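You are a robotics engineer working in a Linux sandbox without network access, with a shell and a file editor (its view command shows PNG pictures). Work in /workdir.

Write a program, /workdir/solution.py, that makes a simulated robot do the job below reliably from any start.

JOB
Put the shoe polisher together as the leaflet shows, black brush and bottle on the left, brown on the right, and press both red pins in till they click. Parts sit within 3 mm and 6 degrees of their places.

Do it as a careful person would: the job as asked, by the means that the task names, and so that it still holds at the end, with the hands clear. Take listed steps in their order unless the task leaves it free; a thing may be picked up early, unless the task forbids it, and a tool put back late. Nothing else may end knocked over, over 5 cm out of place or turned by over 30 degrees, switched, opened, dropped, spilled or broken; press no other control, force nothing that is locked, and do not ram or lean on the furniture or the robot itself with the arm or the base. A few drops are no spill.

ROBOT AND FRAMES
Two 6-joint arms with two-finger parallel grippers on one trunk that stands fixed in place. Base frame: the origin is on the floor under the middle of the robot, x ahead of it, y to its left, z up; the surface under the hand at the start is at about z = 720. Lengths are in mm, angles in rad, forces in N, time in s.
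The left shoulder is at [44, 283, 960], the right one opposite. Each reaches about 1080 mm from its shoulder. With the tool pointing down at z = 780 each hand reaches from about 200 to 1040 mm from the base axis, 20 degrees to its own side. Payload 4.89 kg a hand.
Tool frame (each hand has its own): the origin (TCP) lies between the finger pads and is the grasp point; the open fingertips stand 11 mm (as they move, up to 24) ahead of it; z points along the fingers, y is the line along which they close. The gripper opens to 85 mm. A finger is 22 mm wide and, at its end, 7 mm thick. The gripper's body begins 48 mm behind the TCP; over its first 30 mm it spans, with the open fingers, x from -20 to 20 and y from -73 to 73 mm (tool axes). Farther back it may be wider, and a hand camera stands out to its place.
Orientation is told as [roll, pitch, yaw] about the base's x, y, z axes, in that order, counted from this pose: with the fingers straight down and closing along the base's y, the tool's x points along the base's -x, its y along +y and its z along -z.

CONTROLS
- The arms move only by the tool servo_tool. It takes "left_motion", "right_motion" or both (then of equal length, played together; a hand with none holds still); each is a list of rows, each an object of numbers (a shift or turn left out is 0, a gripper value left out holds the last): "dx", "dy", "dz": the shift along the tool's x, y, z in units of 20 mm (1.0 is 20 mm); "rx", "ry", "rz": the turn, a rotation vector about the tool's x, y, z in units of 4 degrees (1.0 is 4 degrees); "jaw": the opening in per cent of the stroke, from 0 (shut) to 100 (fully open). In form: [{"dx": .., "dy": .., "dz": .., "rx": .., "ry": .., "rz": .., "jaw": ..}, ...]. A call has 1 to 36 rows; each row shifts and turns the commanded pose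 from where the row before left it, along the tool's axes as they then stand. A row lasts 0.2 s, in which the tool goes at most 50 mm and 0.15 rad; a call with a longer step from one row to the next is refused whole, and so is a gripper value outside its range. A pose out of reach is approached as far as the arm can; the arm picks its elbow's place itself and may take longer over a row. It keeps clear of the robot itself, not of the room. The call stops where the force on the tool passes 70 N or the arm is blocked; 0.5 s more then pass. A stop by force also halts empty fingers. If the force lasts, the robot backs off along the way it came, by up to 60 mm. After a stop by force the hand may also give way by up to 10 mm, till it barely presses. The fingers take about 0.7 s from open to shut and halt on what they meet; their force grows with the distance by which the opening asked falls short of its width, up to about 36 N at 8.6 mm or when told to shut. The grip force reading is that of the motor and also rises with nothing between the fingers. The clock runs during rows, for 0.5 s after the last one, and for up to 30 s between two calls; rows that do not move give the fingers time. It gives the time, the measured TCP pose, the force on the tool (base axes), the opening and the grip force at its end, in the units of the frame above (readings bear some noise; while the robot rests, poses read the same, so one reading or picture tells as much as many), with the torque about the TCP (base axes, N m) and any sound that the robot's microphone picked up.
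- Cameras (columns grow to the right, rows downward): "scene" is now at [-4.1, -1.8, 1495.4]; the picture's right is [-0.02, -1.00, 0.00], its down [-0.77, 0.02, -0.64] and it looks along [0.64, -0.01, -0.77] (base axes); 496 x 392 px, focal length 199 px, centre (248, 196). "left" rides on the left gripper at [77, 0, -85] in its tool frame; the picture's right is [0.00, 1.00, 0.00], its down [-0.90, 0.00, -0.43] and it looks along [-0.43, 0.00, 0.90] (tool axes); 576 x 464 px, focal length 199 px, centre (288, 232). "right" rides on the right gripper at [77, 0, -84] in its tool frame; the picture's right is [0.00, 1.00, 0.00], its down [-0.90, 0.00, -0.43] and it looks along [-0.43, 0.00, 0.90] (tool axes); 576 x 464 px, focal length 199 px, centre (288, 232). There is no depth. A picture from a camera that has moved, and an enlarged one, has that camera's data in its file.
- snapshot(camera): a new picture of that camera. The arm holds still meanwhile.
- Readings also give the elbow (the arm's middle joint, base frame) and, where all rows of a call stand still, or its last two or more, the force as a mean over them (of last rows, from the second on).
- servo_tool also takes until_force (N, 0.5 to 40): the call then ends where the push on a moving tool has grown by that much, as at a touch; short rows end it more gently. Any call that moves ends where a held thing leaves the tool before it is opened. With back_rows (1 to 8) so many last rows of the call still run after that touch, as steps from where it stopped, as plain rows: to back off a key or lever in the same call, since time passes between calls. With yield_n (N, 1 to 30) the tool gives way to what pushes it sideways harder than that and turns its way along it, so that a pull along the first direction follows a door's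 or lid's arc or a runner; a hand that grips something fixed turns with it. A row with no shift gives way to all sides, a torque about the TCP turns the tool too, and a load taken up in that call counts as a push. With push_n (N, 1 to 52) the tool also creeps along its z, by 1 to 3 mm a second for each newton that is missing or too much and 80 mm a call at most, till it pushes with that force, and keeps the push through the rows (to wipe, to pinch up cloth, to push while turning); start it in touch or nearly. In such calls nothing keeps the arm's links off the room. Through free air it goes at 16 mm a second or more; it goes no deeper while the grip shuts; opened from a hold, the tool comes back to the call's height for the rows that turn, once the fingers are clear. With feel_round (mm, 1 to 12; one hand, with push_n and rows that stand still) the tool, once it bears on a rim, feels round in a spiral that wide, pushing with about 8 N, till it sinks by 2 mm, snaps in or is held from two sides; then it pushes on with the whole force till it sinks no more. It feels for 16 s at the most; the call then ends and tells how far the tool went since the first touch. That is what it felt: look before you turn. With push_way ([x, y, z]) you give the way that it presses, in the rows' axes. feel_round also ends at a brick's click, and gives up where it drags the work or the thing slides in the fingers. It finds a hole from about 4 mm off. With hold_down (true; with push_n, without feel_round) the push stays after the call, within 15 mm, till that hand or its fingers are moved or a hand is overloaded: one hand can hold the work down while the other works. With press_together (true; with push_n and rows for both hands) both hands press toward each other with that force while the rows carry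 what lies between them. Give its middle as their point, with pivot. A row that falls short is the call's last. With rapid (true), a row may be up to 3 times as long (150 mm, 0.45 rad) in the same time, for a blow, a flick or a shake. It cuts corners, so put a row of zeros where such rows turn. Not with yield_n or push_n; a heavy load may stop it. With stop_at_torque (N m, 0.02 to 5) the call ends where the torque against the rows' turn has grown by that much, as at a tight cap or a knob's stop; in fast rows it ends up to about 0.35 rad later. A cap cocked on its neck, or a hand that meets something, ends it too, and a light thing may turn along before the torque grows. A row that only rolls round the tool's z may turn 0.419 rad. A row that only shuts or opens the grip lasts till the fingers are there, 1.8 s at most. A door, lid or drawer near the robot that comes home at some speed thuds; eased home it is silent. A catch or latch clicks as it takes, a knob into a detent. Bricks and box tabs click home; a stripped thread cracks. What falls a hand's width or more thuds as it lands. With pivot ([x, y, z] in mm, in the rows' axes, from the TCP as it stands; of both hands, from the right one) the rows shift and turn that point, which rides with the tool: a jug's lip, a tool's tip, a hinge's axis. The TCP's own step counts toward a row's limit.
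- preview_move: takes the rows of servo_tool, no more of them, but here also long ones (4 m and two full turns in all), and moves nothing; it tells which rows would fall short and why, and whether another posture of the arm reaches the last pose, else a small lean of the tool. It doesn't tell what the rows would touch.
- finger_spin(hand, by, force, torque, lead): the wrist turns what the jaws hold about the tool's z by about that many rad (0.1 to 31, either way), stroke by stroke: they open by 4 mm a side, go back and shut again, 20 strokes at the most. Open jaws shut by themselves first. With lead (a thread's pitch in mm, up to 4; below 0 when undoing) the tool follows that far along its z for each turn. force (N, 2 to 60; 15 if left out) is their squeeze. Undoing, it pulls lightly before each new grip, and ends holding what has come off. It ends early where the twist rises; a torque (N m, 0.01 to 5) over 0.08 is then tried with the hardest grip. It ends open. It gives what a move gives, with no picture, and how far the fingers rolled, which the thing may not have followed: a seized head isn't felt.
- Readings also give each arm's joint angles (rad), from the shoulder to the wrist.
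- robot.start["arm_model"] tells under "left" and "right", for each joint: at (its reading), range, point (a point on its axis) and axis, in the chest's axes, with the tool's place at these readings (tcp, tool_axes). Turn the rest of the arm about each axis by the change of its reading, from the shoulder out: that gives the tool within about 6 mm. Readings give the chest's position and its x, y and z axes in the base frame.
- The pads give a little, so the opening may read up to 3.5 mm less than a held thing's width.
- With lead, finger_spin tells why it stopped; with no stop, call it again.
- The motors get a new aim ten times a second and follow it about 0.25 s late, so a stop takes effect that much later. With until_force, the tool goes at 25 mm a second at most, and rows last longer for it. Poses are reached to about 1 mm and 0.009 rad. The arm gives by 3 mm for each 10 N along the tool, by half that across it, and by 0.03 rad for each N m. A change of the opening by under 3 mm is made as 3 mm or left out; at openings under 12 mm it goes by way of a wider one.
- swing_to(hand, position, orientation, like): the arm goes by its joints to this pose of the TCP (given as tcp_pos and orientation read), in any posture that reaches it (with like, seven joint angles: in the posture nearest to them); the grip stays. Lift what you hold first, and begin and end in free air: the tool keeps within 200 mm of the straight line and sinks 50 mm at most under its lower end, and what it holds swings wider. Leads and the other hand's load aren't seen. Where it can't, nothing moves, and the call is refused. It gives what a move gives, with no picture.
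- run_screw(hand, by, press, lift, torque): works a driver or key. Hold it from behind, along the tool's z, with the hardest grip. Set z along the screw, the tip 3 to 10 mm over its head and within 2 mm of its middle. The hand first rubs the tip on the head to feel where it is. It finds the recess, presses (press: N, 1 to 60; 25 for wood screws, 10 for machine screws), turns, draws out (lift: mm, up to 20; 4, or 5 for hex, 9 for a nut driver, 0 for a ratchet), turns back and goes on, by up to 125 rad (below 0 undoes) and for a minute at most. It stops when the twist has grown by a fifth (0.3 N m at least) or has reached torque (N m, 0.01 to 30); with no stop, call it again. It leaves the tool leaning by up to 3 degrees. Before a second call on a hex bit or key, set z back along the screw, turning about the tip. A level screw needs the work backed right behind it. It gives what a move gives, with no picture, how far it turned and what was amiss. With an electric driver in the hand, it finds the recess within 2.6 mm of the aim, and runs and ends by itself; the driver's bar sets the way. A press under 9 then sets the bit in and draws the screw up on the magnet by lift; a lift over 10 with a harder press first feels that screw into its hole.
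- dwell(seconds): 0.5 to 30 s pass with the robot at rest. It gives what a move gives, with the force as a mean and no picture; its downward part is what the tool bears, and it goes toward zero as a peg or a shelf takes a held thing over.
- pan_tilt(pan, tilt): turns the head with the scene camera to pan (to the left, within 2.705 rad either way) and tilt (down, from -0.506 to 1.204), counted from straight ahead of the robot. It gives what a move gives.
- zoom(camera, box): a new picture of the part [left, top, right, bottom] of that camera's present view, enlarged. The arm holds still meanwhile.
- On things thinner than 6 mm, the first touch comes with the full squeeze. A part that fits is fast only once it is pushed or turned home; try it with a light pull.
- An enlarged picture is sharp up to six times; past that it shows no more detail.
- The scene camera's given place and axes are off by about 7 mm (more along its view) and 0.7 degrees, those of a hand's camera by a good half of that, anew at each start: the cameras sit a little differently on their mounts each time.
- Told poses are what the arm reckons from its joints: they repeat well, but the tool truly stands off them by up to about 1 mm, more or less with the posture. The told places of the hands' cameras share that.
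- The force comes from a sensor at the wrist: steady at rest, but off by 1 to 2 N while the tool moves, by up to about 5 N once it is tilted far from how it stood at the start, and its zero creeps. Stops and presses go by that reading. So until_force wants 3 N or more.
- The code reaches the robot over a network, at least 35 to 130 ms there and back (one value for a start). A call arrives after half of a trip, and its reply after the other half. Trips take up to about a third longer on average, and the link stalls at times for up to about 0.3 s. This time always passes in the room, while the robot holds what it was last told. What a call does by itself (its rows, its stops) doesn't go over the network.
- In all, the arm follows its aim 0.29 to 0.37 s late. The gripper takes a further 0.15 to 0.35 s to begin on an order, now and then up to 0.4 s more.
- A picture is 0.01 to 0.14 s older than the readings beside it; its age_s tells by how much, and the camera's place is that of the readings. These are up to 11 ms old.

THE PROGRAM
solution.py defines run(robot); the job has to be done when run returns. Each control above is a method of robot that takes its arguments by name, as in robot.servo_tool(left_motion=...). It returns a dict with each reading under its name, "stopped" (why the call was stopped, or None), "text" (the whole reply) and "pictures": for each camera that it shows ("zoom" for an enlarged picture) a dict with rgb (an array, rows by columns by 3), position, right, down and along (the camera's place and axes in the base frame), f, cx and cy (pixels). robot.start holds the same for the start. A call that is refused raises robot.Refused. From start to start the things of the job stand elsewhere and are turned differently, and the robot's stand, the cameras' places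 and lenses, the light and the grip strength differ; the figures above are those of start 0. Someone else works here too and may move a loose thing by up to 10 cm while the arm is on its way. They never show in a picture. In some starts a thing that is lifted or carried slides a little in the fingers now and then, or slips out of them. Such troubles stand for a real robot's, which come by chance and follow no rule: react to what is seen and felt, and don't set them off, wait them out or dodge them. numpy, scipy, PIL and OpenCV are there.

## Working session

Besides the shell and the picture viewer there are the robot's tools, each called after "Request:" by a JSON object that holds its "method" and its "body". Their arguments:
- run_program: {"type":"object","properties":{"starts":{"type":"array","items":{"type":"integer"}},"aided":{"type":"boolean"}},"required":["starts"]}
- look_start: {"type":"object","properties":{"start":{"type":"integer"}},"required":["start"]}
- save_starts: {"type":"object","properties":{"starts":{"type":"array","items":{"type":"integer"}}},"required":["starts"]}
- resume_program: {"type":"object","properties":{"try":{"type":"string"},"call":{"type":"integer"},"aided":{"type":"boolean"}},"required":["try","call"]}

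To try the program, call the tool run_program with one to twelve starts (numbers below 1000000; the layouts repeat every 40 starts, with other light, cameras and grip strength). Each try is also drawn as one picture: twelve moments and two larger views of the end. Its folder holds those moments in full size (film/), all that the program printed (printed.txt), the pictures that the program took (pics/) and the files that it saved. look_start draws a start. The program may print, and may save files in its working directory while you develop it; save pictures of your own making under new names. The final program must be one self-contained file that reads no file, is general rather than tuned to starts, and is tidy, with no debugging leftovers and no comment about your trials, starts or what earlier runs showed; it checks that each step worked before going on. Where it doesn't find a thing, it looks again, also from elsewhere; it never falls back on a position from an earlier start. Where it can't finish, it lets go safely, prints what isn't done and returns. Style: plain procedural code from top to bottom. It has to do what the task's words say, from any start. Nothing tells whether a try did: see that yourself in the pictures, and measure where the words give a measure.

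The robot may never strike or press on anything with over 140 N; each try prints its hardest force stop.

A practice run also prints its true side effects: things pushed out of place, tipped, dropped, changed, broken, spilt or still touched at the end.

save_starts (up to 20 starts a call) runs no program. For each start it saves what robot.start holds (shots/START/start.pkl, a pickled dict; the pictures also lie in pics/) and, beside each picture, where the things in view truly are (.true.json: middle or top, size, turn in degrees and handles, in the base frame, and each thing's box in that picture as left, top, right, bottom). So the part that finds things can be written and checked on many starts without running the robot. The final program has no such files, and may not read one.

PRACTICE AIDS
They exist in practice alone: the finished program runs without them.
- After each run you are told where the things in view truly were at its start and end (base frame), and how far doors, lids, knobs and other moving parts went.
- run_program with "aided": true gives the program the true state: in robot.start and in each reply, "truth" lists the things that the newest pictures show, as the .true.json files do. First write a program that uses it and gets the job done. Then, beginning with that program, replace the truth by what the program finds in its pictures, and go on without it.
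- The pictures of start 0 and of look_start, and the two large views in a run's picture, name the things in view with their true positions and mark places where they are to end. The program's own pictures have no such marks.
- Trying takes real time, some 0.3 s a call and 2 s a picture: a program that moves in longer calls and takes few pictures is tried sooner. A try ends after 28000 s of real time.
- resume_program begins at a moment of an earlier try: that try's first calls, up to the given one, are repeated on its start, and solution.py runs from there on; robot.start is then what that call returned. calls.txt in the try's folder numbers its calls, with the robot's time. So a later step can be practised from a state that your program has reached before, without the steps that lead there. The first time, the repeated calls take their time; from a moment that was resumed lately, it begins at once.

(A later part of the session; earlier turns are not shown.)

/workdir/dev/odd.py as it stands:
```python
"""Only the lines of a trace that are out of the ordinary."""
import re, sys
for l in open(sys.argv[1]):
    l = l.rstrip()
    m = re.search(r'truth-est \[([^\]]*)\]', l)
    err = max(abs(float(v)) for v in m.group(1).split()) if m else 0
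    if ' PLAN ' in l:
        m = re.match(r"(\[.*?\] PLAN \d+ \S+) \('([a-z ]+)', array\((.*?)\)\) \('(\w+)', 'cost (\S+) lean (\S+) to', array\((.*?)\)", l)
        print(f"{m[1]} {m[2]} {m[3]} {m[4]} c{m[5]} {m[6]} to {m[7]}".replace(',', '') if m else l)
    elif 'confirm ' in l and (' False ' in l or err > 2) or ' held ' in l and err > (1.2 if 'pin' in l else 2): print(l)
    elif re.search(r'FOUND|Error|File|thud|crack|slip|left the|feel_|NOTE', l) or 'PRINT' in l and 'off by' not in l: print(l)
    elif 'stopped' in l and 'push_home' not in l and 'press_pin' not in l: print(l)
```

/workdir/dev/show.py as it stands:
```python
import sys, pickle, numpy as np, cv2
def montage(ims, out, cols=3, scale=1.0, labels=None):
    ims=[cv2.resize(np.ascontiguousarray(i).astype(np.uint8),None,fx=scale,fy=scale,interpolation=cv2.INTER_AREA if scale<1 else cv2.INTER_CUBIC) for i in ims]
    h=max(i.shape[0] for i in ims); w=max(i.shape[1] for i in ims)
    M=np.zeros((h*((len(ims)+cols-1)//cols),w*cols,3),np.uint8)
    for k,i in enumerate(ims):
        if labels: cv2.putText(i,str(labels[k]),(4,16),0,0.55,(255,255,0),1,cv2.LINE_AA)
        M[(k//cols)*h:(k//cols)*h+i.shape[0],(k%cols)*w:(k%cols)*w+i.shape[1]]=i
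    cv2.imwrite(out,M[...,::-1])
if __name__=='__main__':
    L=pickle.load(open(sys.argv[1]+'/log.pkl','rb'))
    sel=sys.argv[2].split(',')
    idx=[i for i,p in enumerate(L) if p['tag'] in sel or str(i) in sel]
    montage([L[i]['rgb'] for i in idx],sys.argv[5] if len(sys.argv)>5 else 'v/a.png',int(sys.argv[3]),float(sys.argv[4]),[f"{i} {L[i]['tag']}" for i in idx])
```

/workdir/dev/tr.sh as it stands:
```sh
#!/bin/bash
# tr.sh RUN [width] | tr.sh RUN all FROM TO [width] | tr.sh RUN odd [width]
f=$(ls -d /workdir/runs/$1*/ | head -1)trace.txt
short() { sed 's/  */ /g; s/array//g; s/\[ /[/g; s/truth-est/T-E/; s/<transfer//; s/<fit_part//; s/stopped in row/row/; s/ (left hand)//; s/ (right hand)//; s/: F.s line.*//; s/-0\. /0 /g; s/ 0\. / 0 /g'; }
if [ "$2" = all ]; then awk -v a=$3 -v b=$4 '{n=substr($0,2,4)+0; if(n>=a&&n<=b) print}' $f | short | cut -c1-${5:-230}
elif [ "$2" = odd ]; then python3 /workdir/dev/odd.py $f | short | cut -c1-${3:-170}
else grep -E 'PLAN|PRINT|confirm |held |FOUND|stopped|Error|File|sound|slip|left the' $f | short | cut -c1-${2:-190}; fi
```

Request:
{"method": "run_program", "body": {"starts": [90,91,92,93,94,95,96,97], "aided": true}}

```text
start 90: the program ran to its end; ended at 1340 s after 639 calls; force stops 0; side effects: none; picture: runs/031_start90/film.png
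truly, at the start (base frame, mm): metal flange middle [685.0, 370.0, 747.0], turned 0.0 degrees; black brush wheel middle [795.0, 415.0, 772.0], turned 1.0 degrees; yellow spacer middle [685.0, 470.0, 742.0], turned 180.0 degrees; felt buff middle [795.0, 482.0, 771.0], turned 1.0 degrees; metal flange middle [685.0, 420.0, 747.0], turned 0.0 degrees; green splash guard middle [841.0, 351.0, 731.0], turned 110.0 degrees; black cream bottle middle [649.0, 328.0, 766.0], turned 168.0 degrees; metal flange middle [685.0, -210.0, 747.0], turned 0.0 degrees; brown brush wheel middle [795.0, -255.0, 772.0], turned -6.0 degrees; yellow spacer middle [685.0, -310.0, 742.0], turned 180.0 degrees; felt buff middle [795.0, -322.0, 771.0], turned 1.0 degrees; metal flange middle [685.0, -260.0, 747.0], turned 0.0 degrees; green splash guard middle [762.0, -174.0, 736.0], turned 0.0 degrees; brown cream bottle middle [663.0, -163.0, 766.0], turned -8.0 degrees; red locking pin middle [550.0, 447.0, 736.0], turned -10.0 degrees; red locking pin middle [574.0, -289.0, 736.0], turned -1.0 degrees
truly, at the end (base frame, mm): metal flange middle [700.0, 158.0, 795.0], turned 0.0 degrees; black brush wheel middle [700.0, 177.0, 795.0], turned 180.0 degrees; yellow spacer middle [700.0, 200.0, 795.0], turned 180.0 degrees; felt buff middle [700.0, 219.0, 795.0], turned 0.0 degrees; metal flange middle [700.0, 234.0, 795.0], turned -180.0 degrees; green splash guard middle [736.0, 196.0, 803.0], turned -90.0 degrees; black cream bottle middle [701.0, 109.0, 844.0], turned 161.0 degrees; metal flange middle [700.0, -74.0, 795.0], turned -178.0 degrees; brown brush wheel middle [700.0, -17.0, 795.0], turned 180.0 degrees; yellow spacer middle [700.0, -40.0, 795.0], turned 0.0 degrees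; felt buff middle [700.0, -59.0, 795.0], turned 0.0 degrees; metal flange middle [700.0, 2.0, 795.0], turned 0.0 degrees; green splash guard middle [736.0, -36.0, 803.0], turned -90.0 degrees; brown cream bottle middle [701.0, 51.0, 844.0], turned -6.0 degrees; red locking pin middle [700.0, 246.0, 799.0], turned 110.0 degrees; red locking pin middle [700.0, -87.0, 799.0], turned 82.0 degrees

start 91: the program ran to its end; ended at 1465 s after 711 calls; force stops 0; side effects: none; picture: runs/031_start91/film.png
truly, at the start (base frame, mm): metal flange middle [735.0, 370.0, 747.0], turned 0.0 degrees; black brush wheel middle [845.0, 415.0, 772.0], turned 0.0 degrees; yellow spacer middle [735.0, 470.0, 742.0], turned 180.0 degrees; felt buff middle [845.0, 482.0, 771.0], turned 2.0 degrees; metal flange middle [735.0, 420.0, 747.0], turned 0.0 degrees; green splash guard middle [913.0, 276.0, 731.0], turned 107.0 degrees; black cream bottle middle [591.0, 313.0, 766.0], turned -58.0 degrees; metal flange middle [735.0, -210.0, 747.0], turned 0.0 degrees; brown brush wheel middle [845.0, -255.0, 772.0], turned 0.0 degrees; yellow spacer middle [735.0, -310.0, 742.0], turned 180.0 degrees; felt buff middle [845.0, -322.0, 771.0], turned 2.0 degrees; metal flange middle [735.0, -261.0, 747.0], turned -1.0 degrees; green splash guard middle [770.0, -193.0, 741.0], turned 14.0 degrees; brown cream bottle middle [619.0, -234.0, 766.0], turned -175.0 degrees; red locking pin middle [677.0, 350.0, 736.0], turned 16.0 degrees; red locking pin middle [635.0, -357.0, 736.0], turned -86.0 degrees
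truly, at the end (base frame, mm): metal flange middle [750.0, 158.0, 795.0], turned 179.0 degrees; black brush wheel middle [750.0, 177.0, 795.0], turned 0.0 degrees; yellow spacer middle [750.0, 200.0, 795.0], turned 180.0 degrees; felt buff middle [750.0, 219.0, 795.0], turned 180.0 degrees; metal flange middle [750.0, 2.0, 795.0], turned -180.0 degrees; green splash guard middle [610.0, 170.0, 736.0], turned 0.0 degrees; black cream bottle middle [591.0, 313.0, 766.0], turned -58.0 degrees; metal flange middle [735.0, -210.0, 747.0], turned 0.0 degrees; brown brush wheel middle [750.0, -17.0, 795.0], turned 0.0 degrees; yellow spacer middle [750.0, -40.0, 795.0], turned 180.0 degrees; felt buff middle [750.0, -59.0, 795.0], turned 0.0 degrees; metal flange middle [735.0, -261.0, 747.0], turned 45.0 degrees; green splash guard middle [769.0, -193.0, 741.0], turned 14.0 degrees; brown cream bottle middle [619.0, -234.0, 766.0], turned -175.0 degrees; red locking pin middle [677.0, 350.0, 736.0], turned 16.0 degrees; red locking pin middle [635.0, -357.0, 736.0], turned -86.0 degrees
Not done: the flange on the left is not fitted.
Not done: the flange on the right is not fitted.
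Not done: the pin on the left is not fitted.
Not done: the pin on the right is not fitted.

start 92: the program ran to its end; ended at 1192 s after 579 calls; force stops 0; side effects: none; picture: runs/031_start92/film.png
truly, at the start (base frame, mm): metal flange middle [585.0, 220.0, 747.0], turned 0.0 degrees; black brush wheel middle [695.0, 265.0, 772.0], turned 0.0 degrees; yellow spacer middle [585.0, 320.0, 742.0], turned 180.0 degrees; felt buff middle [695.0, 332.0, 771.0], turned 1.0 degrees; metal flange middle [585.0, 270.0, 747.0], turned 0.0 degrees; green splash guard middle [831.0, 9.0, 752.0], turned 90.0 degrees; black cream bottle middle [536.0, 175.0, 766.0], turned 27.0 degrees; metal flange middle [585.0, -360.0, 747.0], turned 0.0 degrees; brown brush wheel middle [695.0, -405.0, 772.0], turned 0.0 degrees; yellow spacer middle [585.0, -460.0, 742.0], turned 180.0 degrees; felt buff middle [695.0, -472.0, 771.0], turned 1.0 degrees; metal flange middle [585.0, -410.0, 747.0], turned 0.0 degrees; green splash guard middle [783.0, -283.0, 734.0], turned 29.0 degrees; brown cream bottle middle [473.0, -313.0, 766.0], turned -34.0 degrees; red locking pin middle [554.0, 354.0, 736.0], turned -6.0 degrees; red locking pin middle [547.0, -342.0, 736.0], turned 29.0 degrees
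truly, at the end (base frame, mm): metal flange middle [600.0, 8.0, 795.0], turned 180.0 degrees; black brush wheel middle [600.0, 27.0, 795.0], turned 180.0 degrees; yellow spacer middle [600.0, 50.0, 795.0], turned 180.0 degrees; felt buff middle [600.0, 69.0, 795.0], turned 180.0 degrees; metal flange middle [600.0, 84.0, 795.0], turned 180.0 degrees; green splash guard middle [636.0, 46.0, 803.0], turned -90.0 degrees; black cream bottle middle [600.0, -42.0, 844.0], turned 32.0 degrees; metal flange middle [600.0, -148.0, 795.0], turned 180.0 degrees; brown brush wheel middle [600.0, -167.0, 795.0], turned 180.0 degrees; yellow spacer middle [600.0, -190.0, 795.0], turned 0.0 degrees; felt buff middle [600.0, -209.0, 795.0], turned 0.0 degrees; metal flange middle [600.0, -225.0, 795.0], turned 0.0 degrees; green splash guard middle [636.0, -186.0, 803.0], turned -90.0 degrees; brown cream bottle middle [599.0, -99.0, 844.0], turned -28.0 degrees; red locking pin middle [600.0, 96.0, 799.0], turned 73.0 degrees; red locking pin middle [600.0, -237.0, 799.0], turned -120.0 degrees

start 93: the program ran to its end; ended at 1824 s after 883 calls; force stops 0; side effects: none; picture: runs/031_start93/film.png
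truly, at the start (base frame, mm): metal flange middle [585.0, 170.0, 747.0], turned 0.0 degrees; black brush wheel middle [695.0, 215.0, 772.0], turned 0.0 degrees; yellow spacer middle [585.0, 270.0, 742.0], turned 180.0 degrees; felt buff middle [695.0, 282.0, 771.0], turned 1.0 degrees; metal flange middle [585.0, 220.0, 747.0], turned 0.0 degrees; green splash guard middle [741.0, 73.0, 732.0], turned -83.0 degrees; black cream bottle middle [431.0, 115.0, 766.0], turned -147.0 degrees; metal flange middle [585.0, -410.0, 747.0], turned 0.0 degrees; brown brush wheel middle [695.0, -455.0, 772.0], turned 0.0 degrees; yellow spacer middle [585.0, -510.0, 742.0], turned 180.0 degrees; felt buff middle [695.0, -522.0, 771.0], turned 1.0 degrees; metal flange middle [585.0, -460.0, 747.0], turned 0.0 degrees; green splash guard middle [719.0, -363.0, 789.0], turned -90.0 degrees; brown cream bottle middle [459.0, -274.0, 766.0], turned 4.0 degrees; red locking pin middle [469.0, 203.0, 736.0], turned 56.0 degrees; red locking pin middle [462.0, -466.0, 736.0], turned 38.0 degrees
truly, at the end (base frame, mm): metal flange middle [600.0, -42.0, 795.0], turned 180.0 degrees; black brush wheel middle [600.0, -23.0, 795.0], turned 0.0 degrees; yellow spacer middle [600.0, 0.0, 795.0], turned 180.0 degrees; felt buff middle [600.0, 19.0, 795.0], turned 180.0 degrees; metal flange middle [600.0, 34.0, 795.0], turned 0.0 degrees; green splash guard middle [741.0, 73.0, 732.0], turned -83.0 degrees; black cream bottle middle [431.0, 115.0, 766.0], turned -147.0 degrees; metal flange middle [600.0, -198.0, 795.0], turned 0.0 degrees; brown brush wheel middle [600.0, -217.0, 795.0], turned 180.0 degrees; yellow spacer middle [600.0, -240.0, 795.0], turned 180.0 degrees;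 felt buff middle [600.0, -259.0, 795.0], turned 0.0 degrees; metal flange middle [600.0, -274.0, 795.0], turned 180.0 degrees; green splash guard middle [719.0, -363.0, 789.0], turned -90.0 degrees; brown cream bottle middle [459.0, -274.0, 766.0], turned 4.0 degrees; red locking pin middle [600.0, 47.0, 799.0], turned 70.0 degrees; red locking pin middle [489.0, -489.0, 736.0], turned 0.0 degrees
Not done: the pin on the right is not fitted.
Not done: the black bottle on the left is not fitted.
Not done: the brown bottle on the right is not fitted.
Not done: the guard on the left is not fitted.

start 94: the program ran to its end; ended at 1241 s after 599 calls; force stops 0; side effects: none; picture: runs/031_start94/film.png
truly, at the start (base frame, mm): metal flange middle [785.0, 370.0, 747.0], turned 0.0 degrees; black brush wheel middle [895.0, 415.0, 772.0], turned 0.0 degrees; yellow spacer middle [785.0, 470.0, 742.0], turned 180.0 degrees; felt buff middle [895.0, 482.0, 771.0], turned 2.0 degrees; metal flange middle [785.0, 420.0, 747.0], turned 0.0 degrees; green splash guard middle [651.0, 100.0, 736.0], turned 27.0 degrees; black cream bottle middle [755.0, 303.0, 766.0], turned 85.0 degrees; metal flange middle [785.0, -210.0, 747.0], turned 0.0 degrees; brown brush wheel middle [895.0, -255.0, 772.0], turned 0.0 degrees; yellow spacer middle [785.0, -310.0, 742.0], turned 180.0 degrees; felt buff middle [895.0, -322.0, 771.0], turned 2.0 degrees; metal flange middle [785.0, -260.0, 747.0], turned 0.0 degrees; green splash guard middle [953.0, -127.0, 745.0], turned 9.0 degrees; brown cream bottle middle [740.0, -174.0, 766.0], turned -93.0 degrees; red locking pin middle [729.0, 378.0, 736.0], turned -136.0 degrees; red locking pin middle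 [683.0, -251.0, 736.0], turned 149.0 degrees
truly, at the end (base frame, mm): metal flange middle [800.0, 158.0, 795.0], turned 0.0 degrees; black brush wheel middle [800.0, 177.0, 795.0], turned 180.0 degrees; yellow spacer middle [800.0, 200.0, 795.0], turned 180.0 degrees; felt buff middle [800.0, 219.0, 795.0], turned 180.0 degrees; metal flange middle [800.0, 234.0, 795.0], turned 0.0 degrees; green splash guard middle [836.0, 195.0, 803.0], turned -90.0 degrees; black cream bottle middle [801.0, 108.0, 844.0], turned 86.0 degrees; metal flange middle [800.0, 2.0, 795.0], turned 180.0 degrees; brown brush wheel middle [800.0, -17.0, 795.0], turned 0.0 degrees; yellow spacer middle [800.0, -40.0, 795.0], turned 0.0 degrees; felt buff middle [800.0, -59.0, 795.0], turned 0.0 degrees; metal flange middle [800.0, -74.0, 795.0], turned 0.0 degrees; green splash guard middle [836.0, -36.0, 803.0], turned -90.0 degrees; brown cream bottle middle [801.0, 51.0, 844.0], turned -92.0 degrees; red locking pin middle [800.0, 246.0, 799.0], turned 45.0 degrees; red locking pin middle [800.0, -87.0, 799.0], turned -45.0 degrees

start 95: the program ran to its end; ended at 1061 s after 517 calls; force stops 0; side effects: none; picture: runs/031_start95/film.png
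truly, at the start (base frame, mm): metal flange middle [685.0, 320.0, 747.0], turned 0.0 degrees; black brush wheel middle [795.0, 365.0, 772.0], turned 0.0 degrees; yellow spacer middle [685.0, 420.0, 742.0], turned 180.0 degrees; felt buff middle [795.0, 432.0, 771.0], turned 1.0 degrees; metal flange middle [685.0, 370.0, 747.0], turned 0.0 degrees; green splash guard middle [886.0, 94.0, 731.0], turned 151.0 degrees; black cream bottle middle [535.0, 261.0, 766.0], turned 87.0 degrees; metal flange middle [685.0, -260.0, 747.0], turned 0.0 degrees; brown brush wheel middle [795.0, -305.0, 772.0], turned 0.0 degrees; yellow spacer middle [685.0, -360.0, 742.0], turned 180.0 degrees; felt buff middle [795.0, -372.0, 771.0], turned 1.0 degrees; metal flange middle [685.0, -310.0, 747.0], turned 0.0 degrees; green splash guard middle [684.0, -161.0, 774.0], turned -178.0 degrees; brown cream bottle middle [557.0, -222.0, 766.0], turned -131.0 degrees; red locking pin middle [544.0, 304.0, 736.0], turned -65.0 degrees; red locking pin middle [649.0, -345.0, 736.0], turned -48.0 degrees
truly, at the end (base frame, mm): metal flange middle [700.0, 108.0, 795.0], turned 179.0 degrees; black brush wheel middle [700.0, 127.0, 795.0], turned 0.0 degrees; yellow spacer middle [700.0, 150.0, 795.0], turned 180.0 degrees; felt buff middle [700.0, 169.0, 795.0], turned 180.0 degrees; metal flange middle [700.0, -48.0, 795.0], turned 180.0 degrees; green splash guard middle [560.0, 90.0, 736.0], turned 0.0 degrees; black cream bottle middle [535.0, 261.0, 766.0], turned 87.0 degrees; metal flange middle [685.0, -260.0, 747.0], turned 0.0 degrees; brown brush wheel middle [700.0, -67.0, 795.0], turned 0.0 degrees; yellow spacer middle [700.0, -90.0, 795.0], turned 180.0 degrees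; felt buff middle [700.0, -109.0, 795.0], turned 180.0 degrees; metal flange middle [685.0, -310.0, 747.0], turned 0.0 degrees; green splash guard middle [560.0, -122.0, 736.0], turned 0.0 degrees; brown cream bottle middle [557.0, -222.0, 766.0], turned -131.0 degrees; red locking pin middle [544.0, 304.0, 736.0], turned -65.0 degrees; red locking pin middle [649.0, -345.0, 736.0], turned -48.0 degrees
Not done: the flange on the left is not fitted.
Not done: the flange on the right is not fitted.
Not done: the pin on the left is not fitted.
Not done: the pin on the right is not fitted.

start 96: the program ran to its end; ended at 1321 s after 649 calls; force stops 0; side effects: none; picture: runs/031_start96/film.png
truly, at the start (base frame, mm): metal flange middle [735.0, 317.0, 748.0], turned 90.0 degrees; black brush wheel middle [845.0, 365.0, 772.0], turned -1.0 degrees; yellow spacer middle [735.0, 420.0, 742.0], turned -180.0 degrees; felt buff middle [845.0, 432.0, 771.0], turned -1.0 degrees; metal flange middle [735.0, 373.0, 748.0], turned -90.0 degrees; green splash guard middle [776.0, 309.0, 741.0], turned -148.0 degrees; black cream bottle middle [599.0, 350.0, 766.0], turned -2.0 degrees; metal flange middle [735.0, -260.0, 747.0], turned 0.0 degrees; brown brush wheel middle [845.0, -305.0, 772.0], turned 0.0 degrees; yellow spacer middle [735.0, -360.0, 742.0], turned -180.0 degrees; felt buff middle [845.0, -372.0, 771.0], turned -1.0 degrees; metal flange middle [735.0, -310.0, 747.0], turned 0.0 degrees; green splash guard middle [869.0, -213.0, 789.0], turned -90.0 degrees; brown cream bottle middle [635.0, -237.0, 766.0], turned 178.0 degrees; red locking pin middle [693.0, 368.0, 736.0], turned -62.0 degrees; red locking pin middle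 [688.0, -324.0, 736.0], turned 45.0 degrees
truly, at the end (base frame, mm): black brush wheel middle [750.0, 127.0, 795.0], turned 180.0 degrees; yellow spacer middle [750.0, 150.0, 795.0], turned 180.0 degrees; felt buff middle [750.0, 169.0, 795.0], turned 180.0 degrees; metal flange middle [750.0, 108.0, 795.0], turned 180.0 degrees; green splash guard middle [786.0, 146.0, 803.0], turned -90.0 degrees; black cream bottle middle [750.0, 59.0, 844.0], turned -10.0 degrees; metal flange middle [750.0, -48.0, 795.0], turned 180.0 degrees; brown brush wheel middle [750.0, -67.0, 794.0], turned 180.0 degrees; yellow spacer middle [750.0, -90.0, 795.0], turned 0.0 degrees; felt buff middle [750.0, -109.0, 795.0], turned 0.0 degrees; metal flange middle [750.0, -124.0, 795.0], turned 0.0 degrees; green splash guard middle [786.0, -86.0, 803.0], turned -90.0 degrees; brown cream bottle middle [750.0, 1.0, 844.0], turned -177.0 degrees; red locking pin middle [750.0, 196.0, 799.0], turned 75.0 degrees; red locking pin middle [750.0, -137.0, 799.0], turned -76.0 degrees; nailbrush middle [665.0, -550.0, 741.0], turned -84.0 degrees

start 97: the program ran to its end; ended at 1731 s after 890 calls; force stops 0; side effects: none; picture: runs/031_start97/film.png
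truly, at the start (base frame, mm): metal flange middle [635.0, 270.0, 747.0], turned 0.0 degrees; black brush wheel middle [745.0, 315.0, 772.0], turned 0.0 degrees; yellow spacer middle [635.0, 370.0, 742.0], turned 180.0 degrees; felt buff middle [745.0, 382.0, 771.0], turned 0.0 degrees; metal flange middle [635.0, 320.0, 747.0], turned 0.0 degrees; green splash guard middle [779.0, 164.0, 738.0], turned -114.0 degrees; black cream bottle middle [470.0, 321.0, 766.0], turned -86.0 degrees; metal flange middle [635.0, -310.0, 747.0], turned 0.0 degrees; brown brush wheel middle [745.0, -355.0, 772.0], turned 0.0 degrees; yellow spacer middle [635.0, -410.0, 742.0], turned 180.0 degrees; felt buff middle [745.0, -422.0, 771.0], turned 0.0 degrees; metal flange middle [635.0, -360.0, 747.0], turned 0.0 degrees; green splash guard middle [769.0, -263.0, 789.0], turned -90.0 degrees; brown cream bottle middle [528.0, -167.0, 766.0], turned 97.0 degrees; red locking pin middle [585.0, 393.0, 736.0], turned -61.0 degrees; red locking pin middle [511.0, -332.0, 736.0], turned -24.0 degrees
truly, at the end (base frame, mm): metal flange middle [650.0, 58.0, 795.0], turned 180.0 degrees; black brush wheel middle [650.0, 77.0, 795.0], turned 180.0 degrees; yellow spacer middle [650.0, 100.0, 795.0], turned 0.0 degrees; felt buff middle [650.0, 119.0, 795.0], turned 180.0 degrees; metal flange middle [650.0, -98.0, 795.0], turned 180.0 degrees; green splash guard middle [511.0, 220.0, 736.0], turned -180.0 degrees; black cream bottle middle [470.0, 321.0, 766.0], turned -86.0 degrees; metal flange middle [634.0, -308.0, 748.0], turned -90.0 degrees; brown brush wheel middle [650.0, -117.0, 795.0], turned 180.0 degrees; yellow spacer middle [650.0, -140.0, 795.0], turned 180.0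 degrees; felt buff middle [613.0, -279.0, 761.0], turned -87.0 degrees; metal flange middle [634.0, -361.0, 747.0], turned 1.0 degrees; green splash guard middle [512.0, 10.0, 736.0], turned -180.0 degrees; brown cream bottle middle [514.0, -109.0, 766.0], turned 104.0 degrees; red locking pin middle [585.0, 393.0, 736.0], turned -61.0 degrees; red locking pin middle [511.0, -332.0, 736.0], turned -24.0 degrees
The buff slipped out of the fingers.
The buff slipped out of the fingers.
Not done: the buff on the right is not fitted.
Not done: the flange on the left is not fitted.
```

```bash
cd /workdir; for s in 91 95; do echo "== $s"; dev/tr.sh 031_start$s odd 190 | grep -v -e calib | cut -c1-190 | head -70; done
```

```text
== 91
[59 102.2] FOUND 52.6s missing {'buff': 1, 'flange': 3}
[62 102.2] NOTE search 0
[88 178.8] FOUND 20.7s missing {'flange': 2}
[91 178.8] NOTE search 1
[114 243.0] FOUND 8.7s missing {'flange': 1}
[117 243.0] PLAN 2 1.6s guard [162.7 196.2 1.5] left c0.9 11/15 to [-140. 90. 7.7]
[135 287.5] NOTE search 0
[145 308.7] FOUND 4.7s missing {'flange': 1}
[148 308.7] PLAN 3 4.2s guard [19.7 -273. 12. ] right c2.2 10/5 to [-140. -210. 7.7]
[155 330.1] r take<carry_out 4 rows until=6 p [4.4 -209.9 27.5] miss [0.1 0.8 4.7] F [0.8, 0.0, 1.0] gap 68.5 row 4
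[156 331.2] NOTE look again guard [19.3 -273. 11.9] 0.00 transfer<carry_out<clear_a_guard
[160 338.0] NOTE search 0
[171 362.2] FOUND 3.4s missing {}
[174 362.2] PLAN 4 0.8s flange [-15. 290.1 18.1] left c0.5 1/0 to [0. 78. 66.]
[201 420.0] PLAN 5 1.9s flange [-11.7 342.3 15.1] left c0.9 1/0 to [0. -78. 66.]
[227 477.6] PLAN 6 0.1s black brush [94.8 335.2 43.9] left c0.7 1/0 to [0. 97. 66.]
[255 534.8] PLAN 7 0.1s brown brush [94.5 -334.7 43.5] right c0.7 0/0 to [0. -97. 66.]
[283 590.2] PLAN 8 4.0s spacer [-15.3 -389.5 11.6] right c1.2 4/0 to [0. -120. 66.]
[309 651.2] PLAN 9 3.7s spacer [-14.9 390.5 12.3] left c1.1 1/0 to [0. 120. 66.]
[335 707.1] PLAN 10 0.2s buff [94.8 -402.2 42.2] right c0.5 0/0 to [0. -139. 66.]
[361 756.0] PLAN 11 0.0s buff [95.1 402.3 42. ] left c0.5 0/0 to [0. 139. 66.]
[387 804.8] NOTE no plan 12 flange
[387 804.8] NOTE look again flange [267.8 -63.5 8.8] 0.70 loosen<assemble<_run_code
[391 827.2] confirm flange [161, 162] False mark 0.00 [267.8 -63.5 8.8] moved [0. 0 0.] axis [3. 100. 9.] (T-E [-267.8 -14.5 57.2] tilt 90)
[393 829.1] confirm flange [161, 162, 163] False mark 0.00 [267.8 -63.5 8.8] moved [0. 0 0.] axis [3. 100. 9.] (T-E [-267.8 -14.5 57.2] tilt 90)
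[393 829.1] NOTE forget None ['flange'] look_again<loosen<assemble
[393 829.1] NOTE look again flange [-240.9 -548.9 9.8] 0.00 loosen<assemble<_run_code
[398 843.8] confirm flange [164, 165] False mark 0.19 [-240.9 -548.9 9.8] moved [0. 0 0.] axis [-89. 44. -11.] (T-E [225.9 207.9 8.2] tilt 90)
[401 855.6] confirm flange [164, 165, 166] False mark 0.21 [-240.9 -548.9 9.8] moved [0. 0 0.] axis [-89. 44. -11.] (T-E [225.9 207.9 8.2] tilt 90)
[401 855.6] NOTE forget None ['flange'] look_again<loosen<assemble
[405 862.3] NOTE search 0
[415 880.1] FOUND 7.3s missing {'flange': 1}
[418 880.1] NOTE search 1
[443 933.0] FOUND 5.1s missing {}
[446 933.0] PLAN 15 1.4s flange [67.7 -161.1 33.8] right c0.7 2/7 to [0. -154. 66.]
[450 947.6] confirm flange [195, 196] False mark 0.28 [67.7 -161.1 33.8] moved [0. 0 0.] axis [1. 100. -9.] (T-E [-67.7 83.1 32.2] tilt 90)
[450 947.6] NOTE forget None ['flange'] approach<carry_out
[454 954.5] NOTE search 0
[465 979.5] FOUND 8.3s missing {'flange': 1}
[468 979.5] NOTE search 1
[493 1033.8] FOUND 8.9s missing {'flange': 1}
[496 1033.8] NOTE search 2
[521 1088.4] FOUND 8.5s missing {'flange': 1}
[524 1088.4] NOTE search -1
[549 1143.5] FOUND 9.0s missing {'flange': 1}
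[552 1143.5] NOTE no plan 20 flange
[552 1143.5] NOTE shove False ['flange'] loosen<assemble<_run_code
[552 1143.5] NOTE look again flange [263.8 -63.5 9.4] 0.69 loosen<assemble<_run_code
[556 1162.7] confirm flange [257, 258] False mark 0.00 [263.8 -63.5 9.4] moved [0. 0 0.] axis [-2. -100. -7.] (T-E [-263.8 -14.5 56.6] tilt 90)
[558 1164.7] confirm flange [257, 258, 259] False mark 0.00 [263.8 -63.5 9.4] moved [0. 0 0.] axis [-2. -100. -7.] (T-E [-263.8 -14.5 56.6] tilt 90)
[558 1164.7] NOTE forget None ['flange'] look_again<loosen<assemble
[558 1164.7] NOTE second_opinion
[558 1164.7] NOTE search 1
[583 1209.3] FOUND 12.1s missing {'flange': 2}
[586 1209.3] NOTE search 0
[596 1239.8] FOUND 7.0s missing {'flange': 1}
[599 1239.8] PLAN 22 1.4s flange [73.9 -161.4 30.6] right c0.7 2/7 to [0. -154. 66.]
[603 1256.6] confirm flange [285, 286] False mark 0.25 [73.9 -161.4 30.6] moved [0. 0 0.] axis [-1. -100. 9.] (T-E [-73.9 83.4 35.4] tilt 90)
[603 1256.6] NOTE forget None ['flange'] approach<carry_out
[607 1263.2] NOTE search 1
[632 1308.3] FOUND 9.8s missing {'flange': 1}
[635 1308.3] NOTE no plan 24 flange
[635 1308.3] NOTE shove False ['flange'] loosen<assemble<_run_code
[635 1308.3] NOTE look again flange [265.9 -64.3 6.1] 0.64 loosen<assemble<_run_code
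[639 1328.2] confirm flange [306, 307] False mark 0.00 [265.9 -64.3 6.1] moved [0. 0 0.] axis [-8. -99. -13.] (T-E [-265.9 -13.7 59.9] tilt 90)
[641 1330.2] confirm flange [306, 307, 308] False mark 0.00 [265.9 -64.3 6.1] moved [0. 0 0.] axis [-8. -99. -13.] (T-E [-265.9 -13.7 59.9] tilt 90)
[641 1330.2] NOTE forget None ['flange'] look_again<loosen<assemble
[645 1335.8] NOTE search 2
[670 1381.5] FOUND 10.0s missing {'flange': 1}
[673 1381.5] NOTE no plan 26 flange
== 95
[59 101.5] FOUND 50.9s missing {'buff': 1, 'flange': 2}
[62 101.5] NOTE search 0
[88 178.8] FOUND 16.9s missing {'flange': 2}
[91 178.8] NOTE search 1
[116 242.0] FOUND 10.2s missing {'flange': 2}
[119 242.0] PLAN 2 1.6s guard [-16. -191.1 45.6] right c1.2 34/5 to [-140. -150. 7.7]
[137 288.9] NOTE search 0
[148 309.7] FOUND 6.9s missing {'flange': 2}
[151 309.7] PLAN 3 1.1s guard [186.4 63.7 1.8] left c0.6 1/5 to [-140. 60. 7.7]
[171 357.2] NOTE search 0
[181 372.9] FOUND 5.0s missing {'flange': 1}
[184 372.9] PLAN 4 0.6s flange [-15.2 289.9 18.6] left c0.5 1/0 to [0. 78. 66.]
[210 430.7] PLAN 5 0.5s flange [-15.1 340.2 18.3] left c0.5 1/0 to [0. -78. 66.]
[237 487.5] PLAN 6 0.1s black brush [94.5 334.7 44.5] left c0.7 1/0 to [0. 97. 66.]
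[264 543.5] NOTE no plan 7 brown brush
[264 543.5] NOTE look again brown brush [94.4 -335.2 43.9] 0.74 loosen<assemble<_run_code
[268 552.1] NOTE look again flange [66.3 -355.9 19.7] 0.47 loosen<assemble<_run_code
[272 560.2] confirm flange [119, 120] False mark 0.19 [66.3 -355.9 19.7] moved [0. 0 0.] axis [5. -96. -29.] (T-E [-81.3 15.9 -1.7] tilt 90)
[274 566.8] confirm flange [119, 120, 121] False mark 0.20 [66.3 -355.9 19.7] moved [0. 0 0.] axis [5. -96. -29.] (T-E [-81.3 15.9 -1.7] tilt 90)
[274 566.8] NOTE forget None ['flange'] look_again<loosen<assemble
[274 566.8] NOTE look again buff [94.7 -402.1 42.1] 0.66 loosen<assemble<_run_code
[278 573.8] confirm buff [122, 123] False mark 0.35 [94.7 -402.1 42.1] moved [0. 0 0.] axis [0 -100. 0.] (T-E [0.3 0.1 -0.1] tilt 90)
[280 579.4] confirm buff [122, 123, 124] False mark 0.37 [94.7 -402.1 42.1] moved [0. 0 0.] axis [0 -100. 0.] (T-E [0.3 0.1 -0.1] tilt 90)
[280 579.4] NOTE forget None ['buff'] look_again<loosen<assemble
[280 579.4] NOTE look again spacer [-15.2 -390.1 11.9] 0.77 loosen<assemble<_run_code
[288 592.7] PLAN 8 0.1s brown brush [94.5 -335.8 43.2] right c0.7 1/0 to [0. -97. 66.]
[314 645.3] PLAN 9 3.8s spacer [-15.4 -389.6 12.7] right c1.1 0/0 to [0. -120. 66.]
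[340 700.3] PLAN 10 3.9s spacer [-15.1 390.1 12.5] left c1.1 1/0 to [0. 120. 66.]
[366 755.9] PLAN 11 0.1s buff [94.7 401.7 42.3] left c0.5 0/0 to [0. 139. 66.]
[393 805.9] NOTE search 0
[403 826.7] FOUND 13.2s missing {'flange': 2}
[406 826.7] PLAN 13 0.0s buff [94.7 -402.1 41.8] right c0.5 0/0 to [0. -139. 66.]
[433 891.2] NOTE search 1
[458 936.8] FOUND 12.7s missing {'flange': 2}
[461 936.8] NOTE search 2
[486 995.1] FOUND 9.0s missing {'flange': 2}
[489 995.1] NOTE search -1
[514 1049.7] FOUND 10.2s missing {'flange': 2}
[517 1049.7] PRINT Not done: the flange on the left is not fitted.
[517 1049.7] PRINT Not done: the flange on the right is not fitted.
[517 1049.7] PRINT Not done: the pin on the left is not fitted.
[517 1049.7] PRINT Not done: the pin on the right is not fitted.
[517 1049.7] PRINT Not done: the black bottle on the left is not fitted.
[517 1049.7] PRINT Not done: the brown bottle on the right is not fitted.
[517 1049.7] PRINT Not done: the guard on the left is not fitted.
[517 1049.7] PRINT Not done: the guard on the right is not fitted.
[517 1049.7] NOTE memory 379 MB cpu 181
```

```bash
cd /workdir; cat dev/v.py; cat dev/load.py 2>/dev/null | head -40; ls dev; dev/tr.sh 031_start95 all 0 60 | grep -E ' look |FOUND' | head -50 | tr '\n' ';' | cut -c1-2500
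```

```text
"""v.py RUN cols scale i[:after] ... -> v/a.png (prefix r for raw)"""
exec(open('/workdir/dev/off.py').read())
openrun(sys.argv[1]); ims=[]
for a in sys.argv[4:]:
    if a[0]=='r': ims.append(RUN['pics'][int(a[1:])]['rgb'])
    else: ims.append(drawn(*map(int,a.split(':'))))
montage(ims,'/workdir/v/a.png',int(sys.argv[2]),float(sys.argv[3]),sys.argv[4:])
b_collect.py
b_eval.py
cal.pkl
dbg.py
end.py
lint.py
m_body.py
m_body2.py
m_grip.py
m_guard.py
m_parts.py
meas.py
mini.py
moves.py
odd.py
off.py
q.pkl
q2.pkl
resume.py
show.py
slips.py
sub.py
t_dbg.py
t_guard.py
t_held.py
t_plan.py
t_survey.py
t_world.py
tr.sh
v.py
world1.pkl
world12.pkl
world14.pkl
world15.pkl
world16.pkl
world18.pkl
world19.pkl
world3.pkl
world4.pkl
world6.pkl
world7.pkl
world8.pkl
wrap.py
[5 7.2] look 0 scene first_views<find_polisher<_run_code;[7 12.8] look 1 left tour<calibration_tour<survey;[8 12.8] look 2 left tour<calibration_tour<survey;[10 17.1] look 3 left tour<calibration_tour<survey;[11 17.1] look 4 left tour<calibration_tour<survey;[13 19.9] look 5 left tour<calibration_tour<survey;[14 19.9] look 6 left tour<calibration_tour<survey;[16 23.2] look 7 left tour<calibration_tour<survey;[17 23.2] look 8 left tour<calibration_tour<survey;[19 27.4] look 9 left tour<calibration_tour<survey;[20 27.4] look 10 left tour<calibration_tour<survey;[23 36.6] look 11 left tour<calibration_tour<survey;[24 36.6] look 12 left tour<calibration_tour<survey;[32 58.9] look 13 right tour<calibration_tour<survey;[33 58.9] look 14 right tour<calibration_tour<survey;[35 63.1] look 15 right tour<calibration_tour<survey;[36 63.1] look 16 right tour<calibration_tour<survey;[38 65.9] look 17 right tour<calibration_tour<survey;[39 65.9] look 18 right tour<calibration_tour<survey;[41 69.2] look 19 right tour<calibration_tour<survey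;[42 69.2] look 20 right tour<calibration_tour<survey;[44 73.5] look 21 right tour<calibration_tour<survey;[45 73.5] look 22 right tour<calibration_tour<survey;[48 82.6] look 23 right tour<calibration_tour<survey;[49 82.6] look 24 right tour<calibration_tour<survey;[56 101.5] look 25 scene head_views<survey<_run_code;[57 101.5] look 26 scene head_views<survey<_run_code;[58 101.5] look 27 scene head_views<survey<_run_code;[59 101.5] look 28 scene survey<_run_code<_run_module_as_main;[59 101.5] FOUND 50.9s missing {'buff': 1, 'flange': 2};[60 101.5] look 29 scene head_views<keep_watch<assemble;
```

```bash
cd /workdir; for s in 93 97; do echo "== $s"; dev/tr.sh 031_start$s odd 190 | grep -v -e calib | cut -c1-170 | awk 'NR<=48'; done
```

```text
== 93
[58 96.5] FOUND 43.1s missing {'post': 2, 'stand': 1}
[61 96.5] PLAN 0 1.2s flange [-15.1 -290.2 18.4] right c0.5 0/0 to [0. -78. 66.]
[88 178.3] PLAN 1 0.6s flange [-15. 290.3 17.8] left c0.5 1/0 to [0. 78. 66.]
[114 227.7] PLAN 2 0.2s black brush [94.9 334.8 43.6] left c0.7 2/0 to [0. 97. 66.]
[140 278.1] PLAN 3 0.2s brown brush [94.7 -335.1 44. ] right c1.1 30/0 to [0. -97. 66.]
[167 332.0] PLAN 4 4.0s spacer [-15. -389.4 12.2] right c1.1 2/0 to [0. -120. 66.]
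[193 386.2] PLAN 5 3.4s spacer [-14.9 389.9 11.9] left c1.1 1/0 to [0. 120. 66.]
[220 438.8] PLAN 6 0.2s buff [95.2 401.7 41.5] left c0.5 0/0 to [0. 139. 66.]
[247 485.3] PLAN 7 0.0s buff [95. -402.2 41.9] right c0.5 0/0 to [0. -139. 66.]
[273 533.3] PLAN 8 4.7s flange [-14.9 340.1 18.1] left c1.1 6/7 to [0. 154. 66.]
[299 588.5] PLAN 9 4.9s flange [-15.1 -340.1 18.4] right c1.1 7/7 to [0. -154. 66.]
[325 643.5] PLAN 10 0.9s pin [-136.6 314.5 7. ] left c2.8 37/58 to [0. 167.4 89.8]
[342 682.2] l bring_home<carry_out 2 rows push_=6 feel_=2.5 p [0.3 190.9 88. ] miss [0.3 -0.1 -9.3] F [-3.1, 1.0, 0.5] gap 13.5 the left tool went since the first touch: 
[361 722.6] PLAN 11 4.3s pin [-145.5 -351.6 7.4] right c0.6 0/0 to [-110. -360. 11.]
[383 762.7] PLAN 12 1.7s pin [-110.8 -359.6 6.7] right c2.5 54/38 to [0. -167.4 89.8]
[389 773.6] r take<carry_out 5 rows until=6 p [-111.3 -319.9 43.7] miss [-0.5 20.3 14. ] F [0.2, 1.8, 1.6] gap 30.5 row 3
[390 774.7] NOTE look again pin [-110.5 -360.6 5.7] 0.00 transfer<carry_out<assemble
[399 794.7] PLAN 13 1.8s pin [-110.4 -359.7 6. ] right c2.7 46/48 to [0. -167.4 89.8]
[405 806.3] r take<carry_out 5 rows until=6 p [-111.3 -334.6 46.3] miss [-0.2 11.5 12.4] F [0.6, 0.6, 1.2] gap 30.0 row 4
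[406 807.4] NOTE look again pin [-110.8 -360.3 6.8] 0.00 transfer<carry_out<assemble
[414 819.8] PLAN 14 1.9s pin [-110.9 -359.6 7.1] right c2.6 33/58 to [0. -167.4 89.8]
[420 832.3] r take<carry_out 5 rows until=6 p [-109.9 -341.3 47.3] miss [0.6 8.3 11.6] F [0.2, -0.1, 0.9] gap 30.5 row 4
[421 833.3] NOTE look again pin [-110.6 -359.9 6.8] 0.00 transfer<carry_out<assemble
[426 845.1] NOTE second_opinion
[426 845.1] NOTE search 1
[453 896.3] FOUND 0.6s missing {'pin': 1, 'post': 2}
[456 896.3] PLAN 15 7.8s pin [-110.5 -359.8 6.2] right c5.1 56/38 to [0. -167.4 89.8]
[462 914.9] r take<carry_out 5 rows until=6 p [-111. -319.7 44.2] miss [-0.2 21.1 14.5] F [0.3, 0.7, 0.7] gap 30.0 row 2
[463 916.0] NOTE look again pin [-110.4 -360.5 6.1] 0.00 transfer<carry_out<assemble
[472 936.0] PLAN 16 8.2s pin [-110.5 -359.6 6.6] right c5.1 44/48 to [0. -167.4 89.8]
[478 956.4] r take<carry_out 5 rows until=6 p [-111.4 -335.3 46.5] miss [-0.2 11.3 12.6] F [0.5, 0.4, 0.7] gap 30.0 row 4
[479 957.4] NOTE look again pin [-110.9 -360.8 6.7] 0.00 transfer<carry_out<assemble
[487 969.8] PLAN 17 9.4s pin [-110.7 -359.8 7.2] right c5.1 34/58 to [0. -167.4 89.8]
[493 990.6] r take<carry_out 5 rows until=6 p [-109.8 -342.2 47.4] miss [0.9 7.9 11.4] F [0.1, 0.5, 0.4] gap 29.5 row 5
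[494 991.6] NOTE look again pin [-110.7 -359.9 6.9] 0.00 transfer<carry_out<assemble
[503 1010.5] PLAN 18 11.2s pin [-110.3 -359.9 6. ] right c0.6 1/0 to [-110. -360. 11.]
[526 1060.2] PLAN 19 11.3s pin [-110.7 -359.2 6.8] right c0.6 1/0 to [-110. -360. 11.]
[549 1110.2] PLAN 20 13.0s pin [-111. -359.5 7.1] right c0.6 1/0 to [-110. -360. 11.]
[572 1161.7] PLAN 21 11.7s pin [-110.1 -358.7 6.7] right c0.6 1/0 to [-110. -360. 11.]
[595 1212.1] PLAN 22 11.6s pin [-110.7 -358.2 6.7] right c0.6 1/0 to [-110. -360. 11.]
[618 1262.0] PLAN 23 11.2s pin [-110.3 -360.4 6.9] right c0.6 1/0 to [-110. -360. 11.]
[641 1312.0] PLAN 24 10.9s pin [-110.8 -360.3 6.7] right c0.6 1/0 to [-110. -360. 11.]
[664 1361.5] PLAN 25 11.2s pin [-110.6 -360. 6.9] right c0.6 1/0 to [-110. -360. 11.]
[687 1411.6] PLAN 26 11.0s pin [-111. -359.8 6.7] right c0.6 1/0 to [-110. -360. 11.]
[710 1461.3] PLAN 27 10.3s pin [-110.8 -359.7 6.7] right c0.6 1/0 to [-110. -360. 11.]
[733 1510.6] PLAN 28 10.6s pin [-104.5 -360.2 7.1] right c0.6 2/0 to [-110. -360. 11.]
[756 1559.9] PLAN 29 10.7s pin [-111. -360. 7.1] right c0.6 1/0 to [-110. -360. 11.]
[779 1609.2] PLAN 30 10.7s pin [-110.8 -358.5 7. ] right c0.6 1/0 to [-110. -360. 11.]
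== 97
[59 102.9] FOUND 53.9s missing {'leaflet': 1, 'flange': 4, 'stand': 1}
[62 102.9] NOTE search 0
[87 179.0] FOUND 14.4s missing {'leaflet': 1, 'flange': 4}
[90 179.0] NOTE search 1
[115 239.3] FOUND 12.7s missing {'leaflet': 1, 'flange': 4}
[118 239.3] PLAN 2 1.4s guard [128.5 183.6 10.1] left c0.7 15/5 to [-140. 240. 7.7]
[137 290.8] NOTE search 0
[148 311.7] FOUND 7.4s missing {'leaflet': 1, 'flange': 2}
[151 311.7] NOTE search -1
[176 364.9] FOUND 8.7s missing {'leaflet': 1, 'flange': 2}
[179 364.9] PLAN 4 0.7s flange [-15.1 290.1 18.4] left c0.5 0/0 to [0. 78. 66.]
[205 426.5] PLAN 5 0.7s flange [-15. 340.2 17.4] left c0.6 0/0 to [0. -78. 66.]
[231 483.2] PLAN 6 0.1s black brush [94.7 334.6 43.9] left c0.7 2/0 to [0. 97. 66.]
[258 539.5] PLAN 7 0.1s brown brush [94.2 -334.5 44.9] right c1.1 30/0 to [0. -97. 66.]
[284 595.2] PLAN 8 3.7s spacer [-15. -390. 12.4] right c1.1 1/0 to [0. -120. 66.]
[310 651.0] PLAN 9 3.9s spacer [-15. 390.3 12.4] left c1.1 4/7 to [0. 120. 66.]
[321 676.3] NOTE look again spacer [-15.2 389.9 12.6] 0.00 transfer<carry_out<assemble
[329 689.6] PLAN 10 0.9s spacer [-15.4 369.6 11.5] left c1.9 47/25 to [0. 120. 66.]
[355 747.0] PLAN 11 0.2s buff [95. 401.8 41.8] left c0.5 0/0 to [0. 139. 66.]
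[381 797.0] PLAN 12 0.0s buff [94.8 -402.2 42.2] right c0.5 0/0 to [0. -139. 66.]
[394 819.5] PRINT The buff slipped out of the fingers.
[394 819.5] NOTE forget None ['buff'] transfer<carry_out<assemble
[398 823.3] NOTE search 0
[408 843.7] FOUND 7.1s missing {'leaflet': 1, 'flange': 2}
[411 843.7] PLAN 14 0.3s buff [46.7 -248.9 11.1] right c5.1 45/45 to [0. -139. 66.]
[417 861.8] r take<carry_out 5 rows until=6 p [48.7 -292.9 32.7] miss [1.4 -6.5 7. ] F [-1.0, -1.8, 3.2] gap 85.7 row 5
[418 863.0] NOTE look again buff [46.2 -248.7 11.2] 0.00 transfer<carry_out<assemble
[426 875.5] PLAN 15 0.3s buff [46.4 -249.1 10.9] right c5.1 45/45 to [0. -139. 66.]
[439 900.7] PRINT The buff slipped out of the fingers.
[439 900.7] NOTE forget None ['buff'] transfer<carry_out<assemble
[439 900.7] NOTE second_opinion
[439 900.7] NOTE search 1
[465 951.9] FOUND 10.6s missing {'leaflet': 1, 'flange': 2}
[468 951.9] PLAN 16 0.2s buff [-33. -264.2 31.9] right c3.3 58/0 to [0. -139. 66.]
[474 972.6] r take<carry_out 5 rows until=6 p [-18.1 -307.2 60.5] miss [1.8 -3.8 3.4] F [-2.3, -2.7, 3.3] gap 37.5 row 5
[475 973.8] NOTE look again buff [-33.7 -264.3 31.9] 0.00 transfer<carry_out<assemble
[483 986.2] PLAN 17 0.0s buff [-35.4 -261.7 31.8] right c3.2 57/0 to [0. -139. 66.]
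[489 995.7] r take<carry_out 5 rows until=6 p [-3.2 -298.7 64.8] miss [5.5 -5.9 6. ] F [-0.9, -1.8, 3.6] gap 38.1 row 5
[490 996.9] NOTE look again buff [-35.8 -262.5 32.3] 0.00 transfer<carry_out<assemble
[498 1009.4] PLAN 18 0.6s buff [-38.4 -260.7 30.6] right c3.5 60/0 to [0. -139. 66.]
[504 1021.8] r take<carry_out 5 rows until=6 p [-19.4 -307. 60.1] miss [3.5 -7. 5. ] F [-2.3, -1.8, 3.0] gap 38.1 row 5
[505 1023.0] NOTE look again buff [-38.3 -260.7 31.1] 0.00 transfer<carry_out<assemble
[513 1035.0] PLAN 19 0.7s buff [-38.5 -258.4 31.4] right c4.3 13/45 to [0. -139. 66.]
[525 1054.9] NOTE look again buff [-38.8 -258.4 31.5] 0.00 transfer<carry_out<assemble
[529 1061.0] NOTE second_opinion
[529 1061.0] NOTE search 1
[555 1110.6] FOUND 19.4s missing {'leaflet': 1, 'buff': 1}
[558 1110.6] PLAN 20 0.1s buff [-30.1 -269.3 34. ] right c3.1 58/0 to [0. -139. 66.]
```

```bash
cd /workdir; export OMP_NUM_THREADS=1; cat dev/off.py; python3 dev/v.py 031_start95 3 0.9 r1 r3 r13 r15 r17 r27
```

```text
"""Offline helpers: exec the sources and draw overlays."""
import glob, pickle, sys, time
sys.path.insert(0,'/workdir/dev')
from show import montage
for f in sorted(glob.glob('/workdir/src/*.py')): exec(compile(open(f).read(),f,'exec'))
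np.set_printoptions(suppress=True,precision=2,linewidth=160)
STARTS=[1,3,4,6,7,8,12,14,15,16,18,19]
def load(s): return pickle.load(open(f'/workdir/runs/009_start{s}/log.pkl','rb'))
def true_machine(L):
    F=np.array([t['centre'] for t in L[0]['truth'] if 'spacer' in t['name']]+[t['centre'] for p in L for t in p['truth'] if 'spacer' in t['name']])
    return vec(np.median(F[:,0])+15,(F[:,1].max()+F[:,1].min())/2,729)
def overlay(view,items,crop=None):
    im=np.ascontiguousarray(view['rgb'].astype(np.uint8)); allp=[]
    for form,pose,*rest in items:
        e=visible_edges(form,pose,view,rest[0] if rest else [])
        if not len(e): continue
        px=project(view,apply(inv(viewpoint(view))@pose,e[:,0])); allp.append(px)
    k=1
    if crop and allp:
        a=np.vstack(allp); c=(a.max(0)+a.min(0))/2; h=(a.max(0)-a.min(0)).max()*0.65+6; k=crop/2/h
        im=cv2.warpAffine(im,np.array([[k,0,crop/2-k*c[0]],[0,k,crop/2-k*c[1]]]),(crop,crop),flags=cv2.INTER_CUBIC); allp=[(p-c)*k+crop/2 for p in allp]
    elif crop: return np.zeros((crop,crop,3),np.uint8)
    for px in allp:
        for p in px: cv2.circle(im,tuple(np.round(p*8).astype(int).tolist()),9,(255,0,255),-1,cv2.LINE_AA,3)
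    return im
NAME={'metal flange':'flange','black brush wheel':'black brush','brown brush wheel':'brown brush','yellow spacer':'spacer','felt buff':'buff','black cream bottle':'black bottle','brown cream bottle':'brown bottle','green splash guard':'guard','red locking pin':'pin'}
def views_of(L,tags):
    V=[]
    for p in L:
        if p['tag'] in tags:
            v=develop(p['hand'],p)
            if p['hand']!='scene': v['screens']=[solids(gripper_shape(p['gap']),inv(state['base'][p['hand']])@frame(p['tcp'],p['R']))]
            V.append(v)
    return V
def openrun(run):
    global RUN
    f=glob.glob(f'/workdir/runs/{run}*/log.pkl')[0]; RUN=pickle.load(open(f,'rb'))
    if RUN['pics'] and 'at' in RUN['pics'][0]:
        raw=np.fromfile(f.replace('log.pkl','pics.bin'),np.uint8)
        class Lazy(dict):
            def __missing__(p,k):
                if k!='rgb': raise KeyError(k)
                return cv2.imdecode(raw[p['at']:p['at']+p['n']],cv2.IMREAD_COLOR)
        RUN['pics']=[Lazy(p) for p in RUN['pics']]
    return RUN
_develop=develop
def develop(camera,picture,scale=1.0):
    v=_develop(camera,picture,scale); v['rgb']=cv2.resize(np.asarray(picture['rgb']),None,fx=scale,fy=scale,interpolation=cv2.INTER_AREA); return v
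def restore(s):
    state.update({k:(dict(v) if isinstance(v,dict) else v) for k,v in s.items() if k!='things'}); state['cradles']=list(s['cradles'])
    state['things']=[dict(t,form=SHAPES.get(t['name'],SHAPES['flange']),tried=list(t['tried'])) for t in s['things']]
def view_at(i):
    p=RUN['pics'][i]; v=develop(p['hand'],p,p.get('scale',1.0)); v['screens']=p['screens']; v['index']=i; return v
def drawn(i,after=None,names=None):
    """Picture i with the things as known at picture `after`."""
    pics=RUN['pics']; after=i+1 if after is None else after
    restore(pics[after]['state'] if after<len(pics) else RUN['end']); v=develop(pics[i]['hand'],pics[i]); v['screens']=pics[i]['screens']
    return overlay(v,[(t['form'],t['pose'],known(t)) for t in state['things'] if not names or t['name'] in names])
def thing_near(name,p): return min((t for t in state['things'] if t['name']==name),key=lambda t:np.linalg.norm(t['pose'][:3,3]-p))
def is_loose(t): return not t['fitted'] and t['name'] in PARTS
```

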